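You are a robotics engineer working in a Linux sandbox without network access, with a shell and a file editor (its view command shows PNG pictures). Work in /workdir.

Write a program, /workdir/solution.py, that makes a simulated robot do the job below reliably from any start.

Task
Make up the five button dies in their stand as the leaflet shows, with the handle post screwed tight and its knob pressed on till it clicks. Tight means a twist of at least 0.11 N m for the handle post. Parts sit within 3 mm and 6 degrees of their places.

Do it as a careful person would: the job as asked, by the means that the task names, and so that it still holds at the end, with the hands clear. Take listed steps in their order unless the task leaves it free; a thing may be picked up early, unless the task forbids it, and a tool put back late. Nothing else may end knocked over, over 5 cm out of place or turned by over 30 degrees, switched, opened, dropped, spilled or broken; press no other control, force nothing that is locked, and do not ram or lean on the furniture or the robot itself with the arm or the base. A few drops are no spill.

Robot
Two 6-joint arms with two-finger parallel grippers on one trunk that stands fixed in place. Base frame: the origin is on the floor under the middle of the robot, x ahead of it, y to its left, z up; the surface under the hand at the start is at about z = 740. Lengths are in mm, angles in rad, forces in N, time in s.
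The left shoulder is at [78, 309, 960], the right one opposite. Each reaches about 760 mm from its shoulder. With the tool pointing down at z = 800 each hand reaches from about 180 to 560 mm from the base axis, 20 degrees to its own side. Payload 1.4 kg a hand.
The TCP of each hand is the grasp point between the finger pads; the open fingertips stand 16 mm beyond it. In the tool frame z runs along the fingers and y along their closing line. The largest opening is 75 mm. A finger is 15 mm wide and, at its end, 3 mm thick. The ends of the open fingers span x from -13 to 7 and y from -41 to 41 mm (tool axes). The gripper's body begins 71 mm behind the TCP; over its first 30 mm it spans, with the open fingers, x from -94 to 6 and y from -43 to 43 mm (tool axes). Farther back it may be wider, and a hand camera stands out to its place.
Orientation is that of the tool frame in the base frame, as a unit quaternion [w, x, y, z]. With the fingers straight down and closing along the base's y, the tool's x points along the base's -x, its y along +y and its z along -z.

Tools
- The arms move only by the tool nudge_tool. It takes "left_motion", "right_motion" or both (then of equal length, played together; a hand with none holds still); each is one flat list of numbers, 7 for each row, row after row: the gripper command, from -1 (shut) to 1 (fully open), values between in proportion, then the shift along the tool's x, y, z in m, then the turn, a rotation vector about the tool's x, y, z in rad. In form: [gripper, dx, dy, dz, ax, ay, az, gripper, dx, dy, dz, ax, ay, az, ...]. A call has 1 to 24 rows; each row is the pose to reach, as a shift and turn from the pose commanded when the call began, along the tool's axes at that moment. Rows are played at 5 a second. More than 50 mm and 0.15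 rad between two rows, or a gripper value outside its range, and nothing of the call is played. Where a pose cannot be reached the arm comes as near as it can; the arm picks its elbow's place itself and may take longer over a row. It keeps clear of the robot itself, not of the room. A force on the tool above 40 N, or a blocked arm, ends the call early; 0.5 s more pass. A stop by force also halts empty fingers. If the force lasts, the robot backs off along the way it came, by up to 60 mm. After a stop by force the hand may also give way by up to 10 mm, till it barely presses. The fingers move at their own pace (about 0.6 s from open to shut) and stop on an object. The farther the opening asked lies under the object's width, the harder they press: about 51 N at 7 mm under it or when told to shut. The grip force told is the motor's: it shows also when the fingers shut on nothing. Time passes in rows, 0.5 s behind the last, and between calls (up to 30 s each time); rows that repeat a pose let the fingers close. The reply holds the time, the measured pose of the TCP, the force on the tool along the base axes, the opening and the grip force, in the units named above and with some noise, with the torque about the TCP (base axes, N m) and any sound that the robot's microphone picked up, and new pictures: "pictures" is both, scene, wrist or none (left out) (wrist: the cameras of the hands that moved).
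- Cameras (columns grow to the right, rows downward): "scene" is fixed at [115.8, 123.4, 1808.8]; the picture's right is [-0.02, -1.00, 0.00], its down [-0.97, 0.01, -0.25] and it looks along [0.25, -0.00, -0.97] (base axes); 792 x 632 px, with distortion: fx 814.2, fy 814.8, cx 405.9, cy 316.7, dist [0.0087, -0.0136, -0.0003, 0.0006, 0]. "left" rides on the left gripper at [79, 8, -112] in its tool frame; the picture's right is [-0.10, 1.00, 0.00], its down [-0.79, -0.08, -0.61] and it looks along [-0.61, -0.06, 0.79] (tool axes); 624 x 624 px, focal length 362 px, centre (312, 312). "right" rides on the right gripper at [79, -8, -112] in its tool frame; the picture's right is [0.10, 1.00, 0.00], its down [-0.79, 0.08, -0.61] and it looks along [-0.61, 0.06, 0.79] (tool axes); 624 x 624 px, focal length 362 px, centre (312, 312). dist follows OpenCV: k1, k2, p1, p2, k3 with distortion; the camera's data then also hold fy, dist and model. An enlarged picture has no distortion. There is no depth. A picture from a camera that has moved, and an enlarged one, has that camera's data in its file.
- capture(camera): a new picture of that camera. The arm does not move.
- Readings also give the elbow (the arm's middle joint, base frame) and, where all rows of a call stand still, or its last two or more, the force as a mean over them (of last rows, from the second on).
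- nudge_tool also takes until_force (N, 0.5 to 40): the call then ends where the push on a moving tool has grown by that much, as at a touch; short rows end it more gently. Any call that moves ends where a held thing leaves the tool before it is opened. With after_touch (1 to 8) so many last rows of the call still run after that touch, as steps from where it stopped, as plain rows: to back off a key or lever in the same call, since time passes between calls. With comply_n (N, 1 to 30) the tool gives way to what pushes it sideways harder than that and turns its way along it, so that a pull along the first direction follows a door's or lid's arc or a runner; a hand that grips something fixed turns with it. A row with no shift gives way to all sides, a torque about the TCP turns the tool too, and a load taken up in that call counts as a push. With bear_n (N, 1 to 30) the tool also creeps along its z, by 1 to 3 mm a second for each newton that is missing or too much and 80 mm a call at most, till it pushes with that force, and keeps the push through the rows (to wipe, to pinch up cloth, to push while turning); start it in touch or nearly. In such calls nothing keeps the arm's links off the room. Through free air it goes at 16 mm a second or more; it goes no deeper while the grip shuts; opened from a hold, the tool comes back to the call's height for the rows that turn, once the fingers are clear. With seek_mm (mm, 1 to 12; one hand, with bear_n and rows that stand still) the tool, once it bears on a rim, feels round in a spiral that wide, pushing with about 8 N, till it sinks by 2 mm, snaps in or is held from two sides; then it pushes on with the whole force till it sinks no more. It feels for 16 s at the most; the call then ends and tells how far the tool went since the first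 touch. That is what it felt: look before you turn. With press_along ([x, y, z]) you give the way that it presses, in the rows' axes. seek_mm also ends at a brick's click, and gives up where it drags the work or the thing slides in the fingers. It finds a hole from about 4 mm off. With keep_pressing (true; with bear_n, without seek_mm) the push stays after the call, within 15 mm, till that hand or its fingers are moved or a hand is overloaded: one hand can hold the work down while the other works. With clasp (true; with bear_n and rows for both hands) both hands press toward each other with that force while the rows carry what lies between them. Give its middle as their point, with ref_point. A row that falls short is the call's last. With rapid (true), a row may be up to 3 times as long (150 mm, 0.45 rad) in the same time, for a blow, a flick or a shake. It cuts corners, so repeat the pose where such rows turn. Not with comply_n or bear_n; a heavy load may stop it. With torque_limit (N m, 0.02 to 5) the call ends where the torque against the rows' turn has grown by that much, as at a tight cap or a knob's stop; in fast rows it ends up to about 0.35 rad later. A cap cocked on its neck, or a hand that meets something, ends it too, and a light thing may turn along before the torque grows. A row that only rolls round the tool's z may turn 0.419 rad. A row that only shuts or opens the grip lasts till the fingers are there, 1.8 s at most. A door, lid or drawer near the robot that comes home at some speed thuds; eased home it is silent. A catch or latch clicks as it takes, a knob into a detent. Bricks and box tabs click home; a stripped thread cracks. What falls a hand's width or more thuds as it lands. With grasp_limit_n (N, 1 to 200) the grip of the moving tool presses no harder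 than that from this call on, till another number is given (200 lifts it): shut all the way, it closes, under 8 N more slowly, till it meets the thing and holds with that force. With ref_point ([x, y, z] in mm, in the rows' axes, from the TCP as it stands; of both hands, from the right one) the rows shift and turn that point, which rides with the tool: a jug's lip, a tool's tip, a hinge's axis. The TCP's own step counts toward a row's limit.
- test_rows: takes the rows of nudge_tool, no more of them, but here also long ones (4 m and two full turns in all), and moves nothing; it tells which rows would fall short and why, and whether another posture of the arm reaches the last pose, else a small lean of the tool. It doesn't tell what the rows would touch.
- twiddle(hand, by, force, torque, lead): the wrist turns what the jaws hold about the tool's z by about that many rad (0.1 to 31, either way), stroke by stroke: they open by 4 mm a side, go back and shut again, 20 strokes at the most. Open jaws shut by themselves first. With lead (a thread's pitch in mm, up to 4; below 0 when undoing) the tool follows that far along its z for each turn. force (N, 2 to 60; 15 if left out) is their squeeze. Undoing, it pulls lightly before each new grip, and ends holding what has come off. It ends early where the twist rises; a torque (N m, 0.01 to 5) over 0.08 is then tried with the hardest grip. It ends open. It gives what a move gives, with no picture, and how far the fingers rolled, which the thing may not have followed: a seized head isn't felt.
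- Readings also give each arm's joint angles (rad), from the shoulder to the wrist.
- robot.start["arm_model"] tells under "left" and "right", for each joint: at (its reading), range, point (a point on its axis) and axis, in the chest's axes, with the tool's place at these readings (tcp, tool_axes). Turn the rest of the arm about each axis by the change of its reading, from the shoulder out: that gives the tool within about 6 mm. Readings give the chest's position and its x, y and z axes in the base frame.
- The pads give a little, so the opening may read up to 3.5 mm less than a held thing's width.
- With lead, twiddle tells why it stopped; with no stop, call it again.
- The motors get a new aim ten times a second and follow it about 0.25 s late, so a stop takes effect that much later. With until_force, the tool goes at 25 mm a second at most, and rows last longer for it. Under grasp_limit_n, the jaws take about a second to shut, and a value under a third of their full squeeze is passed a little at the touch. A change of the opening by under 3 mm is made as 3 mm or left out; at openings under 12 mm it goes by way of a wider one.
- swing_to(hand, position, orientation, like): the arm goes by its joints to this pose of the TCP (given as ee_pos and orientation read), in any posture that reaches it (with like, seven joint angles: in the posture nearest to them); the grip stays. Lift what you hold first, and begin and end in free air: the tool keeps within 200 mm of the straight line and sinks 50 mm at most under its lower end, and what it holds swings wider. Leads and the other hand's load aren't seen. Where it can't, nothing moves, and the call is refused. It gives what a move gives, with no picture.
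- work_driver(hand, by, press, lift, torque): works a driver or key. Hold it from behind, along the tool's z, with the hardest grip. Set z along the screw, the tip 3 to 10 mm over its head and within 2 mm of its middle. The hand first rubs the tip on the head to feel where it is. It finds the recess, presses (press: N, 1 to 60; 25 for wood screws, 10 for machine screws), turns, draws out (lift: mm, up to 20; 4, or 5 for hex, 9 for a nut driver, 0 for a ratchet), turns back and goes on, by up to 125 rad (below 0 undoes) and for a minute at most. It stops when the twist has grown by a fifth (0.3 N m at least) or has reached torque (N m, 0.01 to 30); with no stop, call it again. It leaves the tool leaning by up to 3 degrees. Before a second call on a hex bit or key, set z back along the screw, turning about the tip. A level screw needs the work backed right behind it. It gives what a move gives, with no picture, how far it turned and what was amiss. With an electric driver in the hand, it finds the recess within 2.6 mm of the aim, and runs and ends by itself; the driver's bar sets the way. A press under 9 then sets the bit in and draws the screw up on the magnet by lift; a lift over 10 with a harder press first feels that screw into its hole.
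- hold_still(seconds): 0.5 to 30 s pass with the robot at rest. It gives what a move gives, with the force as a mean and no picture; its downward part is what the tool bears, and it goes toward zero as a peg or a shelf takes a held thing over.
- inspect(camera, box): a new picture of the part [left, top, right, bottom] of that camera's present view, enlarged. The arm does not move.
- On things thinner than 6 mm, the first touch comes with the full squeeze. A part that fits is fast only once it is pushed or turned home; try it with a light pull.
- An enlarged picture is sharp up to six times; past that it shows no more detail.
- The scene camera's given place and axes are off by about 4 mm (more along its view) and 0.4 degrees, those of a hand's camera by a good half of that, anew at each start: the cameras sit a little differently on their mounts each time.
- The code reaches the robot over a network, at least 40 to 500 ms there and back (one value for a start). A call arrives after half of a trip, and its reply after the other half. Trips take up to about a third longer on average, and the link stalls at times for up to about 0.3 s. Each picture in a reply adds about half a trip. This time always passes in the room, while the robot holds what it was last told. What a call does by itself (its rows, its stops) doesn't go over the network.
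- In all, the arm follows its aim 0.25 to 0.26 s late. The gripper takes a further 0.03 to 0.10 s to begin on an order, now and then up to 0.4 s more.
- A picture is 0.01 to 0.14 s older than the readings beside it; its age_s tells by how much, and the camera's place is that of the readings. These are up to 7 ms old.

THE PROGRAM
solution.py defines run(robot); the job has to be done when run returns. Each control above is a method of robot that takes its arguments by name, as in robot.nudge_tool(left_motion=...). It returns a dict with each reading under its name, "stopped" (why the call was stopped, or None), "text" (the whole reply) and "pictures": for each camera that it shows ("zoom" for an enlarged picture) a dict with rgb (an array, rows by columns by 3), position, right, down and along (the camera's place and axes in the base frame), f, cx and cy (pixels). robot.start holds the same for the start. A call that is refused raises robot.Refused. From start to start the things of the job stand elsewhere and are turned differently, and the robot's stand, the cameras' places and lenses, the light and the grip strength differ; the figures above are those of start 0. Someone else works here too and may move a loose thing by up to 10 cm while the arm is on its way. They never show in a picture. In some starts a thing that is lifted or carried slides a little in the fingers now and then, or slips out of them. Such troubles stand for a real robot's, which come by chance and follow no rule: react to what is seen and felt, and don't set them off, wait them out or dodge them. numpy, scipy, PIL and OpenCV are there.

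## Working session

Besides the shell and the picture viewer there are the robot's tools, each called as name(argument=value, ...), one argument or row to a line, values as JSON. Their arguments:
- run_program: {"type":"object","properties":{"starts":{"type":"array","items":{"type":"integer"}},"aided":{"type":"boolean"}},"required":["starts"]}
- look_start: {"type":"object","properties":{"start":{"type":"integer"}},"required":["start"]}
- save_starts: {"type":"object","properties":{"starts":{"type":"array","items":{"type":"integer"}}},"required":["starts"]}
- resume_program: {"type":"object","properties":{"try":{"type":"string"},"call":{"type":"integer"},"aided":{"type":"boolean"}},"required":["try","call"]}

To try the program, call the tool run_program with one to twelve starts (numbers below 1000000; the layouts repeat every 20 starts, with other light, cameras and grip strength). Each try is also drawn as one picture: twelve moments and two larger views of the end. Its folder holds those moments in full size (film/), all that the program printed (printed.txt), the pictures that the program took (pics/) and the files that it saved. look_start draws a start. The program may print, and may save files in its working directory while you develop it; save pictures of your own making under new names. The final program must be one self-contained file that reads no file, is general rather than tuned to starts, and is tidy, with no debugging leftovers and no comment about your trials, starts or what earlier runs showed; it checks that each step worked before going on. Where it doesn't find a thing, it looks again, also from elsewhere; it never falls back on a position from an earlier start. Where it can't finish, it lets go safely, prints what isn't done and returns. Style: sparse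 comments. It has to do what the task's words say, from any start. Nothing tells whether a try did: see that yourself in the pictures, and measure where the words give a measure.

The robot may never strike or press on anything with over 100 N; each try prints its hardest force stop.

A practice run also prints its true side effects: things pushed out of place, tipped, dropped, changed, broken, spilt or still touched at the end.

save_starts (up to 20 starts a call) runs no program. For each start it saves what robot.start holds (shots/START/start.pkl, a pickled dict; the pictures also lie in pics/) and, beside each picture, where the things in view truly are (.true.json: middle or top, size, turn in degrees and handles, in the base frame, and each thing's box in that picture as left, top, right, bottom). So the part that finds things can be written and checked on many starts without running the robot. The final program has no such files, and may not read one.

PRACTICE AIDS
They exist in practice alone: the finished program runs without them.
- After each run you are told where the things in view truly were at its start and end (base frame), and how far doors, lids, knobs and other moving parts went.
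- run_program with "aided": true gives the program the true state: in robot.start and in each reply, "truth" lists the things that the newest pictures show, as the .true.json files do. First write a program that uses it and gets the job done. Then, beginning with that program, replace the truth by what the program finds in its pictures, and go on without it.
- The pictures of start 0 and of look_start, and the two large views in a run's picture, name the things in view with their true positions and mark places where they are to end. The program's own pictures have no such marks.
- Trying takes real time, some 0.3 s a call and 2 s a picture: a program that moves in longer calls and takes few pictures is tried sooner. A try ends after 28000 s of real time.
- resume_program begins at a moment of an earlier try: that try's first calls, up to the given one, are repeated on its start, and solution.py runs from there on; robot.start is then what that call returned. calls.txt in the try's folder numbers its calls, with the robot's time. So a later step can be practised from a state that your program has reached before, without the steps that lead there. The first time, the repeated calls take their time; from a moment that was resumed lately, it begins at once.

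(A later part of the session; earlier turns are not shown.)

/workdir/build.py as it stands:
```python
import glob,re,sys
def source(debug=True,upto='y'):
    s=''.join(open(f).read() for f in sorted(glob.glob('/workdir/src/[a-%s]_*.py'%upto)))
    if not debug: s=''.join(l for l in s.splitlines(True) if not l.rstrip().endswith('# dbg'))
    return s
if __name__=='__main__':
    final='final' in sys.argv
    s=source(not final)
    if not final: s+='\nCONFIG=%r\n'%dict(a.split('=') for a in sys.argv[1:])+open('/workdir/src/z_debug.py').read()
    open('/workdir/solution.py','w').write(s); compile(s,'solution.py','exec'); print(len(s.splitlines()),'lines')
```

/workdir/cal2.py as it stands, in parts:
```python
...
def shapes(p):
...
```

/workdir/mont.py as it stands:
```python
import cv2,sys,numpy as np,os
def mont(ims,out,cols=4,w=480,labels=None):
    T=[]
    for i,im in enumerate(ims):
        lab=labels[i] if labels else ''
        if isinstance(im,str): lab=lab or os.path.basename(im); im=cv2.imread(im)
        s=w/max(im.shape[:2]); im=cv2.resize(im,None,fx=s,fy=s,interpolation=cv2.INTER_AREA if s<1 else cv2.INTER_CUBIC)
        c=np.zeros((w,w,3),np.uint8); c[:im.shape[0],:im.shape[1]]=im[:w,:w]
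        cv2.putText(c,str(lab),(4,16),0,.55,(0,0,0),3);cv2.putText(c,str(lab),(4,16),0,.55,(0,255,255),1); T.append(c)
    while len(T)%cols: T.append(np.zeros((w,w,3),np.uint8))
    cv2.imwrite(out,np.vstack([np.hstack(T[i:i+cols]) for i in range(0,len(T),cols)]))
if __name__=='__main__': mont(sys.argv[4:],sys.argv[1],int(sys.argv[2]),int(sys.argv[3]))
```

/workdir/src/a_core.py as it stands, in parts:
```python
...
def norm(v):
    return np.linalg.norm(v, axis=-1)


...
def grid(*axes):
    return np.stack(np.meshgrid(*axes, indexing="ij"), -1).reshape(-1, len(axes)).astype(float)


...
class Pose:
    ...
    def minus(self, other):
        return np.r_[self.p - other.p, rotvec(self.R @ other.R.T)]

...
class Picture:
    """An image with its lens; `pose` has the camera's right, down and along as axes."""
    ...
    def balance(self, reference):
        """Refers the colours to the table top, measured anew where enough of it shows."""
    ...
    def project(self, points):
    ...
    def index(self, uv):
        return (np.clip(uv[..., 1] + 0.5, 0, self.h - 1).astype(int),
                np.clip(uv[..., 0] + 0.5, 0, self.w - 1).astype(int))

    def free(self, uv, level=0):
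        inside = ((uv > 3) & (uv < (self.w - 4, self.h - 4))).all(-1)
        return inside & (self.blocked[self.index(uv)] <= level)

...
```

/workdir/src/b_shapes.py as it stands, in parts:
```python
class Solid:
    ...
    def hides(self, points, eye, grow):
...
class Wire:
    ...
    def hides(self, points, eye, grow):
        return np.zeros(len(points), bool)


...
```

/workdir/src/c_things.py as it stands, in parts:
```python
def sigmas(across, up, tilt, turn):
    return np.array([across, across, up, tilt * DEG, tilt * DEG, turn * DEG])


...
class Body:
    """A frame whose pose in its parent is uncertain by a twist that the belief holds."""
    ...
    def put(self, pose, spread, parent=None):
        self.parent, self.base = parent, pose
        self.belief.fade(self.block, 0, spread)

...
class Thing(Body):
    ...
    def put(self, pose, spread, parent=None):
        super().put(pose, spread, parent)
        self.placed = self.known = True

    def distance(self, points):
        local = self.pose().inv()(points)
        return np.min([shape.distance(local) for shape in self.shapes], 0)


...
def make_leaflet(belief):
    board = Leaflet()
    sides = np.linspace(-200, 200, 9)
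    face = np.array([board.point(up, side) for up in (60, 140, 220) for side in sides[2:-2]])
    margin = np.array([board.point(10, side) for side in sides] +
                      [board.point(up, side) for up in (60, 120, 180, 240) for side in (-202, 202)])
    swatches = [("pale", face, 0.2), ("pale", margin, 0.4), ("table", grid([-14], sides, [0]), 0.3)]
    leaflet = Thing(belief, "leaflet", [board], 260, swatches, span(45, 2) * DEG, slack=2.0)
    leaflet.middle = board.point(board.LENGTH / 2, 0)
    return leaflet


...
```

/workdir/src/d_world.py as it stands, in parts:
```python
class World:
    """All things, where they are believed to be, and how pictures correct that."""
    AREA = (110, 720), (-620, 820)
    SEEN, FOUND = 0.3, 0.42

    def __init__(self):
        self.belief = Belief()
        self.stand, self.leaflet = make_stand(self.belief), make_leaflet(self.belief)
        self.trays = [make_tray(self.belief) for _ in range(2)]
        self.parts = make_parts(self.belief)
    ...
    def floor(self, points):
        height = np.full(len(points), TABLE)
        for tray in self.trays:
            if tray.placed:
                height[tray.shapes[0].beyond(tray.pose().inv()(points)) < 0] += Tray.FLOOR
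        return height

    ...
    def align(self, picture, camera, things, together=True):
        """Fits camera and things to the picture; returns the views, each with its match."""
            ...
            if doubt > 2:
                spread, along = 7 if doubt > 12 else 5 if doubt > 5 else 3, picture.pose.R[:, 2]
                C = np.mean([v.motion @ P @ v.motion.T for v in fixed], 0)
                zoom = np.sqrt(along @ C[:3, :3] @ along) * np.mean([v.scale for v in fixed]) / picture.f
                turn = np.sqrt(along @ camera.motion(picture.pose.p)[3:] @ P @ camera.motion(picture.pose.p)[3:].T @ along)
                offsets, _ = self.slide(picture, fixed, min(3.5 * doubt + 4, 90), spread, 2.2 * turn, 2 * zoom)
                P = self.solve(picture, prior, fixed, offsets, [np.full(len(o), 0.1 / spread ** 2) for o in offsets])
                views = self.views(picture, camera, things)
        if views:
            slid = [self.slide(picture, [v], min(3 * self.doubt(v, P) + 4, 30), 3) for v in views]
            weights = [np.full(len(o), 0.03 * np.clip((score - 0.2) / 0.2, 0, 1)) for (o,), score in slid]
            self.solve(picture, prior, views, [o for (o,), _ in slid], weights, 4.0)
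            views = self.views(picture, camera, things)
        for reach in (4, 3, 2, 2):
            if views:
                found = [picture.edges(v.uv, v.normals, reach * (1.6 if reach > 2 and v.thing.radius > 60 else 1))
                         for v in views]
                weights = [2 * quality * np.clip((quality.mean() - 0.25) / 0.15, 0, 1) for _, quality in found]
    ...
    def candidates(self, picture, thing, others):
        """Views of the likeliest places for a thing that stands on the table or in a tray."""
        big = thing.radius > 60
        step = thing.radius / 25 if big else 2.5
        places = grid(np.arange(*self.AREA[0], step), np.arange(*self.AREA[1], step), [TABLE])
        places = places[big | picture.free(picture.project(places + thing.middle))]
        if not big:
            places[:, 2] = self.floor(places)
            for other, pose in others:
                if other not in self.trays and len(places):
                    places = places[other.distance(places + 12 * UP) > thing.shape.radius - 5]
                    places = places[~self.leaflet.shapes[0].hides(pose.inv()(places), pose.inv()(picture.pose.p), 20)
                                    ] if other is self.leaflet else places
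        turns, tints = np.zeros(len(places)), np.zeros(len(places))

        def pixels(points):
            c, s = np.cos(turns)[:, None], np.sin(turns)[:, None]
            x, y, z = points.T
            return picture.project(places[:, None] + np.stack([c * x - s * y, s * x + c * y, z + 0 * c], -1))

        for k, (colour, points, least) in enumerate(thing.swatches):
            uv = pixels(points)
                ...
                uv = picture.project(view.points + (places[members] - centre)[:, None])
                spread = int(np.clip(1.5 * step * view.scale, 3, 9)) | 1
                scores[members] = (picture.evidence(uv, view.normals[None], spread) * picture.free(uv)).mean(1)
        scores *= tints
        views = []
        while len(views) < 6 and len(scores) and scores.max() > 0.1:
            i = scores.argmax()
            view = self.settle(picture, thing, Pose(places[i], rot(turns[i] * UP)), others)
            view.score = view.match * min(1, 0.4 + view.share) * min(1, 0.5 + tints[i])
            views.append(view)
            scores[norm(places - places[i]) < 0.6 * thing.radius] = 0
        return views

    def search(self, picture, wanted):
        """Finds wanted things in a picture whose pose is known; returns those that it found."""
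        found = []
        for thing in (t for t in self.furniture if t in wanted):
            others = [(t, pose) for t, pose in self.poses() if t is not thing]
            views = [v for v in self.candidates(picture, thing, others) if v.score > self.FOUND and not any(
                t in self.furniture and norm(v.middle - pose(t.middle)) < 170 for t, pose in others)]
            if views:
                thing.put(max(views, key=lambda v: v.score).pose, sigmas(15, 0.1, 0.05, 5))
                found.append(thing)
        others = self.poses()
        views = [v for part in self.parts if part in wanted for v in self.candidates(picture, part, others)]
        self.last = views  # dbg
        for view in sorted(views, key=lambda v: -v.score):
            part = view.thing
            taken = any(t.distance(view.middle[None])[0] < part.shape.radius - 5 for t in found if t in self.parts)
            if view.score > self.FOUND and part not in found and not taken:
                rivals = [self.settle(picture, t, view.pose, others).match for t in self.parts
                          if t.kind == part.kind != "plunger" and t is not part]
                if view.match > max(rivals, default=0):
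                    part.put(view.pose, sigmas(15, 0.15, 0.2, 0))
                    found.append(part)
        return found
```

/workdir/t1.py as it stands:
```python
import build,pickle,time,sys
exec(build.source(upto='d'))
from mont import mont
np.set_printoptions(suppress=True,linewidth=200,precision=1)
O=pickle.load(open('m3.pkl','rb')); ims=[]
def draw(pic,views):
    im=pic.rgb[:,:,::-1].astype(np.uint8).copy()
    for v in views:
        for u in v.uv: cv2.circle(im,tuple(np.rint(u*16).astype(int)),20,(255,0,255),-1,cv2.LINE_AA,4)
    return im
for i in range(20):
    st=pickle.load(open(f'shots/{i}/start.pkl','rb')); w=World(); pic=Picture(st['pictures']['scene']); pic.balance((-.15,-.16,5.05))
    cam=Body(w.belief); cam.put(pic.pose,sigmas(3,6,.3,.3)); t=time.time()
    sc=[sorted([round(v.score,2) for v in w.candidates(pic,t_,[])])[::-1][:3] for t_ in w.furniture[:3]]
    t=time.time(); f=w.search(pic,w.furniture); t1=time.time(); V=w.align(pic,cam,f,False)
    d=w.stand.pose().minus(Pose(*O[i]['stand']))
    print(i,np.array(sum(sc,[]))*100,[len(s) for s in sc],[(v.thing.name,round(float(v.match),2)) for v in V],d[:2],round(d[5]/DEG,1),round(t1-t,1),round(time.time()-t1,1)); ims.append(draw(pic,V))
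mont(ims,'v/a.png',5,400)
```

View /workdir/v/a.png

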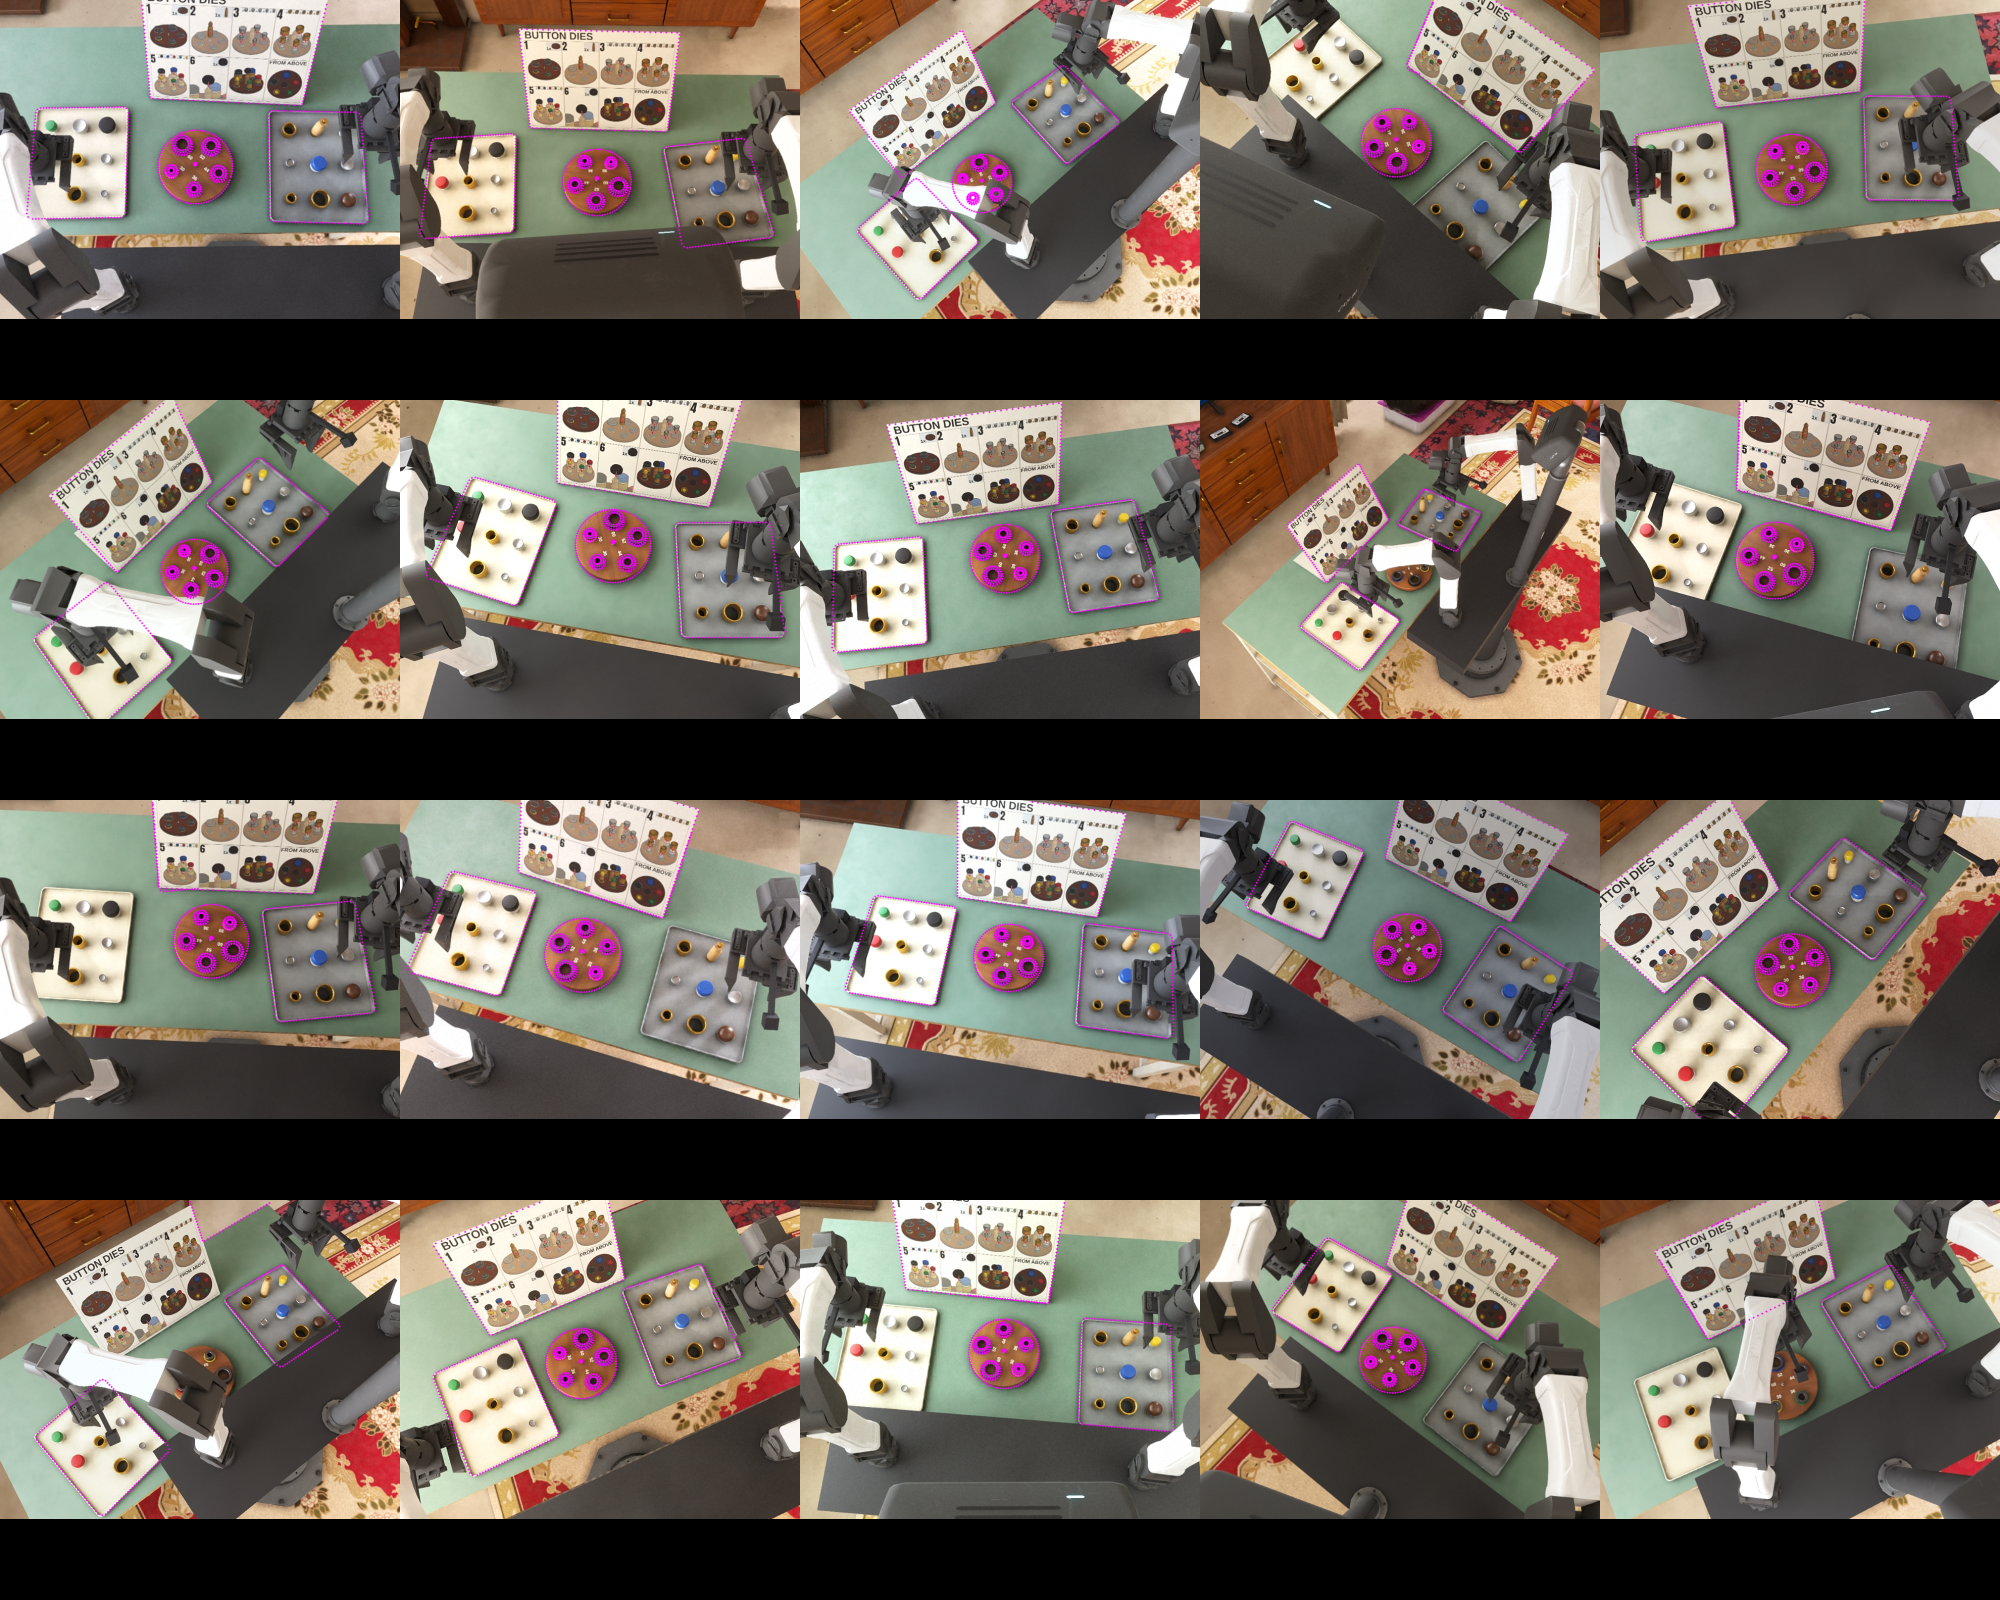

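```bash
cd /workdir && python3 - <<'E'
import re
s=open('src/d_world.py').read()
old=s[s.index("        places = places[big | picture.free"):s.index("        turns, tints = np.zeros(len(places))")]
new='''        places = places[picture.free(picture.project(places + (0 if big else thing.middle)), 2 if big else 0)]
        if not big:
            places[:, 2] = self.floor(places)
        for other, pose in others:
            if big or other not in self.trays:
                places = places[other.distance(places + 10 * UP) > (90 if big else thing.shape.radius - 5)]
            if other is self.leaflet:
                places = places[~other.shapes[0].hides(pose.inv()(places), pose.inv()(picture.pose.p), 20)]
'''
s=s.replace(old,new)
s=s.replace("view.match * min(1, 0.4 + view.share) * min(1, 0.5 + tints[i])","view.match * min(1, 0.15 + view.share) * min(1, 0.3 + tints[i])")
old=s[s.index("            views = [v for v in self.candidates(picture, thing, others) if"):s.index("            if views:\n                thing.put")]
s=s.replace(old,'''            views = [v for v in self.candidates(picture, thing, others) if v.score > self.FOUND
                     and all(norm(v.middle - pose(t.middle)) > 200 for t, pose in others if t in self.furniture)]
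''')
s=s.replace("places = places[other.distance(places + 10 * UP) > (90 if big else thing.shape.radius - 5)]","places = places[other.distance(places + 10 * UP) > (-5 if big else thing.shape.radius - 5)]")
open('src/d_world.py','w').write(s)
s=open('src/c_things.py').read()
s=s.replace('''("table", grid([-14], sides, [0]), 0.3)]''','''("table", grid([-14], sides, [0]), 0.3),
                ("table", grid([20, 50, 80], [-300, -260, 260, 300], [0]), 0.2)]''')
open('src/c_things.py','w').write(s)
E
cat > t2.py <<'E'
exec(open('t1.py').read().split("for i in range(20)")[0])
mask=np.zeros((624,624),np.uint8)
for poly in ([(200,250),(228,250),(230,470),(30,470)],[(388,245),(420,245),(600,440),(405,440)],[(0,420),(624,420),(624,624),(0,624)]): cv2.fillPoly(mask,[np.array(poly)],1)
for i in eval(sys.argv[1]):
    st=pickle.load(open(f'shots/{i}/start.pkl','rb')); w=World(); pic=Picture(st['pictures']['scene']); pic.balance((-.15,-.16,5.05))
    cam=Body(w.belief); cam.put(pic.pose,sigmas(3,6,.3,.3)); f=w.search(pic,w.furniture); V=w.align(pic,cam,f,False)
    print(i,[(v.thing.name,round(float(v.match),2)) for v in V])
    T={k:Pose(*v) for k,v in O[i].items()}; d=T['p1'].p-T['s0'].p; F=Pose(T['p1'].p,rot([0,0,np.arctan2(d[1],d[0])])); T['post']=Pose(F([92,0,0])); T['knob']=Pose(F([-92,-74,0]))
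    def key(p): return p.kind if not p.colour else p.kind[0]+str(list(DIES).index(p.colour))
    for c in ('left','right'):
        pic=Picture(st['pictures'][c]); pic.balance((-.15,-.16,5.05)); pic.blocked=mask; cam=Body(w.belief); cam.put(pic.pose,sigmas(10,10,2.5,2.5)); t=time.time()
        V=w.align(pic,cam,[t_ for t_ in w.things if t_.known]); t1=time.time(); e=cam.pose().minus(Pose(*O[i,c][:2]))
        f=w.search(pic,[t_ for t_ in w.things if not t_.known]); t2=time.time(); V2=w.align(pic,cam,f,False)
        ok=lambda v:norm(v.pose.p-T[key(v.thing)].p)<22
        print(' ',c,e[:3],e[3:]/DEG,[round(float(v.match),2) for v in V],'%.1f %.1f'%(t1-t,t2-t1),' '.join(('%s:%.0f'%(key(v.thing),v.match*100)+('' if ok(v) else '!!!!') if v.thing in w.parts else v.thing.name) for v in V2),
          '| false',' '.join('%s:%.0f'%(key(v.thing),v.score*100) for v in sorted([v for v in w.last if min(norm(v.pose.p-p.p) for k,p in T.items() if k[0]==key(v.thing)[0])>22],key=lambda v:-v.score)[:3]),
          '| miss',' '.join('%s:%.0f'%(key(v.thing),v.score*100) for v in w.last if ok(v) and not v.thing.known))
        ims.append(draw(pic,V+V2))
mont(ims,sys.argv[2],5,400)
E
export OPENBLAS_NUM_THREADS=1; python3 t2.py "range(10)" v/a.png > v/1.txt 2>&1 & python3 t2.py "range(10,20)" v/b.png > v/2.txt 2>&1; wait; cat v/1.txt v/2.txt
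```

```text
0 [('stand', 0.79), ('leaflet', 0.88), ('tray', 0.83), ('tray', 0.73)]
  left [-3.4  3.6  3.8] [ 0.1  0.4 -0.4] [0.69, 0.89] 0.4 1.7 s1:70 a0:69 p0:67 a2:69 s3:66 a4:61 p3:74 | false p0:37 knob:31 s4:26 | miss p2:20
  right [-10.5  -3.4  -3.5] [ 0.3 -1.1  0.4] [0.75, 0.56, 0.7] 0.5 1.1 s4:77 post:71 p1:70 p4:64 s0:63 a3:59 knob:44 a1:45 | false s4:39 s4:35 s2:30 | miss 
1 [('stand', 0.77), ('leaflet', 0.79), ('tray', 0.63), ('tray', 0.61)]
  left [ 2.  13.8  2.4] [-0.6 -0.4 -1. ] [0.7, 0.49, 0.51] 0.7 1.7 s1:70 p2:70 s3:71 p0:69 a2:65 a0:66 a4:62 | false a1:31 a0:25 a2:25 | miss 
  right [ 2.5 -2.8  0.6] [0.2 0.  0.2] [0.79, 0.83, 0.76] 0.4 1.2 post:82 s2:80 s4:80 s0:79 p1:80 p4:69 a1:63 knob:60 | false knob:37 s4:37 a3:32 | miss a3:67
2 [('leaflet', 0.66), ('tray', 0.8), ('tray', 0.68)]
  left [-3.8 -4.5 -0.5] [ 1.3 -0.2 -0.3] [0.86, 0.9] 0.6 2.2 s1:77 p2:72 a4:69 p0:70 s3:71 a0:66 a2:64 | false a3:31 p0:30 a2:28 | miss 
  right [-4.7  0.7  2.6] [ 0.3  0.2 -0.1] [0.91, 0.86] 0.5 1.4 s0:78 s4:77 s2:76 post:74 p1:74 a1:62 knob:56 a3:60 | false s2:35 s4:31 a1:30 | miss p4:24
3 [('stand', 0.8), ('leaflet', 0.82)]
  left [ 5.7 -2.8 15.8] [ 1.1  0.3 -1.3] [0.77, 0.77] 0.2 2.5 tray s3:80 a4:71 p0:73 a0:68 p2:69 a2:63 s1:63 knob:53!!!! | false knob:44 knob:43 a3:33 | miss 
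  right [ 0.2 -5.   7.3] [-0.8  0.  -0.2] [0.79, 0.6] 0.3 1.8 tray s4:78 s2:74 p1:70 post:71 p4:67 a1:65 s0:76 | false p4:26 a3:21 a1:20 | miss a3:61 a3:24
4 [('stand', 0.81), ('leaflet', 0.75), ('tray', 0.75), ('tray', 0.63)]
  left [-7.3  8.   3.6] [ 0.2  0.1 -0.1] [0.72, 0.55, 0.88] 0.7 1.7 s1:70 p0:69 a0:65 p2:66 a4:63 s3:55 p3:79 a2:62 | false knob:35 knob:31 s4:29 | miss 
Traceback (most recent call last):
  File "/workdir/t2.py", line 17, in <module>
    '| miss',' '.join('%s:%.0f'%(key(v.thing),v.score*100) for v in w.last if ok(v) and not v.thing.known))
             ~~~~~~~~^^^^^^^^^^^^^^^^^^^^^^^^^^^^^^^^^^^^^^^^^^^^^^^^^^^^^^^^^^^^^^^^^^^^^^^^^^^^^^^^^^^^^
  File "/workdir/t2.py", line 17, in <genexpr>
    '| miss',' '.join('%s:%.0f'%(key(v.thing),v.score*100) for v in w.last if ok(v) and not v.thing.known))
                                                                              ~~^^^
  File "/workdir/t2.py", line 14, in <lambda>
    ok=lambda v:norm(v.pose.p-T[key(v.thing)].p)<22
                              ~^^^^^^^^^^^^^^
KeyError: 'p4'
10 [('stand', 0.79), ('leaflet', 0.85), ('tray', 0.85), ('tray', 0.75)]
  left [7.2 3.5 4.5] [-0.   0.3 -0.4] [0.66, 0.89, 0.89] 0.4 1.6 s1:72 a2:72 a0:70 p0:67 a4:66 s3:64 p3:66 | false p0:37 knob:31 knob:29 | miss 
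  right [ 2.4 -2.2  2.1] [-0.2 -0.2 -0.1] [0.73, 0.84, 0.68] 0.4 1.0 s0:78 s4:75 p1:74 post:72 p4:67 a1:55 a3:49 knob:52 | false s4:37 s4:32 s4:30 | miss 
11 [('stand', 0.78), ('leaflet', 0.83), ('tray', 0.83), ('tray', 0.78)]
  left [-3.5  4.5  3. ] [0.3 0.1 0.4] [0.78, 0.72, 0.9] 0.5 1.7 s1:81 p0:76 s3:76 a4:73 a0:70 a2:67 | false s4:34 a4:32 a1:31 | miss 
  right [-10.2  -5.1  -8.7] [ 0.9 -2.4  1. ] [0.75, 0.67] 1.0 1.2 p4:69 s4:76 post:74 s0:77 p1:69 a1:51 a3:47 knob:48 | false s4:34 s4:33 a3:29 | miss 
12 [('stand', 0.79), ('leaflet', 0.79), ('tray', 0.84), ('tray', 0.7)]
  left [-1.9  4.9  4.9] [0.  0.3 0.1] [0.71, 0.84] 0.4 1.7 s1:77 a0:76 s3:74 p2:72 p3:71 a4:69 p0:80 | false p0:38 a4:31 a2:30 | miss 
  right [-1.1 -1.   3.5] [-0.2 -0.   0.2] [0.75, 0.55, 0.74] 0.4 1.3 s0:87 s4:83 s2:84 post:80 p1:80 knob:67 a3:65 p4:75 | false s4:37 s4:35 a2:31 | miss a1:42
13 [('stand', 0.82), ('leaflet', 0.88), ('tray', 0.82), ('tray', 0.77)]
  left [1.9 9.4 5. ] [-0.1  0.4 -0.4] [0.74, 0.84] 0.4 1.7 s1:81 s3:77 a2:72 a4:72 p0:73 a0:64 | false a4:27 a1:27 a2:27 | miss 
  right [-2.1 -0.4  2.6] [-0.  -0.1  0.1] [0.67, 0.63, 0.79] 0.4 1.2 s0:80 s4:76 p1:77 post:71 p4:74 s2:72 knob:63 a1:58 | false s4:43 a1:32 a3:29 | miss 
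14 [('stand', 0.83), ('leaflet', 0.7), ('tray', 0.88), ('tray', 0.84)]
  left [ 4.8 -5.8  6.8] [ 2.3  0.7 -0.8] [0.68, 0.5] 0.4 1.8 p2:75 p3:76 a4:69 a0:78 s3:79 | false p0:37 a4:33 a3:32 | miss s1:21
  right [-8.8 -7.5  1.3] [ 0.1 -0.  -0.6] [0.74, 0.78, 0.68, 0.68] 0.4 1.6 s0:80 s4:79 post:78 s2:76 p1:73 p4:66 a3:55 knob:57 a1:54 | false s4:41 s4:38 p0:34 | miss 
15 [('leaflet', 0.5), ('tray', 0.7), ('tray', 0.59)]
  left [  0.2 -12.8   1.6] [0.9 0.4 0.2] [0.63, 0.89] 0.5 2.1 s3:82 p3:77 p2:76 s1:77 a4:71 p0:75 a2:61 | false p0:32 knob:27 a0:25 | miss 
  right [ -4.1 -17.8   2.1] [-0.2 -0.3 -0.3] [0.42, 0.85] 0.4 1.7 s4:77 s2:81 p4:74 p1:74 post:72 s0:83 a1:66 knob:85 a3:51 | false s2:41 s2:31 a3:29 | miss 
16 [('stand', 0.82), ('leaflet', 0.7), ('tray', 0.86), ('tray', 0.84)]
  left [-5.6 12.1  2.7] [ 0.1  0.1 -0. ] [0.72, 0.91] 0.4 1.5 a0:75 a4:75 p2:71 s1:81 p3:73 s3:75 | false p0:41 knob:34 knob:32 | miss 
  right [-0.7  6.9  3.3] [0.  0.5 0.2] [0.68, 0.81, 0.77, 0.71] 0.4 1.4 s0:79 s4:76 p1:76 s2:74 p4:72 post:69 a1:59 knob:59 a3:54 | false p0:42 p0:36 s2:34 | miss 
17 [('stand', 0.82), ('leaflet', 0.77), ('tray', 0.72)]
  left [ 5.3  4.4 15.4] [ 0.6  0.6 -1.1] [0.71, 0.44] 0.3 1.9 tray s3:69 s1:71 p2:66 a4:62 p0:68 a0:62 a2:57 p3:69 | false knob:36 knob:22 knob:22 | miss 
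  right [-4.  -8.5 -1.6] [-0.  -1.7  0.8] [0.79, 0.39, 0.67] 0.7 1.0 p4:65 post:68 p1:65 a1:57 s4:77 | false knob:37 p4:36 s4:33 | miss a3:41 a3:28 s2:25
18 [('stand', 0.8), ('leaflet', 0.69), ('tray', 0.83), ('tray', 0.67)]
  left [-5.7  0.4 10. ] [0.5 1.  0.1] [0.76, 0.54, 0.74] 0.4 1.6 p0:76 s1:79 s3:77 a0:79 a2:73 p2:78 a4:68 p3:85 | false p0:44 knob:38 s3:27 | miss 
  right [-10.1  -3.6   3.4] [-0.2 -0.6  0.5] [0.82, 0.53, 0.76] 0.5 1.1 s0:80 post:78 p1:77 s4:76 p4:68 s2:82 a1:57 knob:55 a3:57 | false s4:35 s2:32 a3:30 | miss 
19 [('leaflet', 0.76), ('tray', 0.85), ('tray', 0.64)]
  left [-1.6  5.6 -5.3] [-0.1 -0.2 -0.1] [0.94, 0.93, 0.95] 0.9 2.5 stand s2:79 p0:72 a3:68 a4:66 a0:53 a2:57 | false a0:54 a1:37 a2:35 | miss 
  right [-15.5  -2.3  -4.5] [ 1.2 -2.3  0.1] [0.94, 0.57, 0.76, 0.43] 0.5 1.0 s4:79 post:73 p1:74 p4:65 s0:66 a1:54 knob:32 | false s4:30 s4:30 knob:26 | miss 
```

```bash
cd /workdir && cat > m6.py <<'E'
exec(open('t1.py').read().split("for i in range(20)")[0])
np.set_printoptions(precision=2)
mask=np.zeros((624,624),np.uint8)
for poly in ([(200,250),(228,250),(230,470),(30,470)],[(388,245),(420,245),(600,440),(405,440)],[(0,420),(624,420),(624,624),(0,624)]): cv2.fillPoly(mask,[np.array(poly)],1)
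R=[]; prof={}
for i in range(20):
    st=pickle.load(open(f'shots/{i}/start.pkl','rb')); T={k:Pose(*v) for k,v in O[i].items()}
    for c in ('left','right'):
        if O[i,c][3]<.75: continue
        pic=Picture(st['pictures'][c]); pic.pose=Pose(*O[i,c][:2]); pic.blocked=mask
        if c=='left': ctr=T['s3'].p; d=T['a0'].p-T['s1'].p
        else: ctr=T['p1'].p; d=T['p1'].p-T['s0'].p
        F=Pose([ctr[0],ctr[1],740],rot([0,0,np.arctan2(d[1],d[0])])); e=F.inv()(pic.pose.p)
        for ax,sg in ((0,1),(0,-1),(1,1),(1,-1)):
            h=(150,125)[ax]; t=np.arange(-8,8,.25); s=np.arange(-90,91,10.)
            P=np.zeros((len(s),len(t),3)); P[...,ax]=sg*(h+t); P[...,1-ax]=s[:,None]; P[...,2]=11
            uv=pic.project(F(P)); ok=pic.free(uv).all(1)
            if ok.sum()<8: continue
            im=cv2.remap(pic.rgb,np.float32(uv[ok]),None,cv2.INTER_LINEAR); l=np.log(im+12); g=np.median(l[...,0]-l[...,1],0)
            g=(g-g[-4:].mean())/(np.median(g[:12])-g[-4:].mean()); k=np.flatnonzero(g>.5)[-1]
            R.append((ax,(h-sg*e[ax])/(e[2]-11),t[k]+.12,c=='left'))
R=np.array(R)
for ax in (0,1):
    r=R[R[:,0]==ax]; r=r[np.argsort(r[:,1])]
    for k in range(0,len(r),6): print(ax,r[k:k+6,1].mean().round(2),np.median(r[k:k+6,2]).round(2),r[k:k+6,2].std().round(2))
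E
python3 m6.py
```

```text
0 -0.23 2.12 0.38
0 -0.15 1.5 0.34
0 -0.09 1.5 0.44
0 0.01 1.12 0.42
0 0.63 0.62 0.67
0 0.77 0.74 0.94
0 0.82 0.5 0.73
0 0.89 0.37 0.94
0 1.03 1.25 0.52
0 1.09 0.62 0.4
0 1.17 0.87 0.24
1 0.04 1.74 1.74
1 0.22 1.87 0.51
1 0.28 1.74 1.18
1 0.31 0.24 1.4
1 0.35 0.37 0.65
1 0.38 0.24 0.76
1 0.4 1.0 0.82
1 0.41 0.5 1.26
1 0.45 0.24 0.82
1 0.48 0.12 1.47
1 0.57 -0.63 1.28
```

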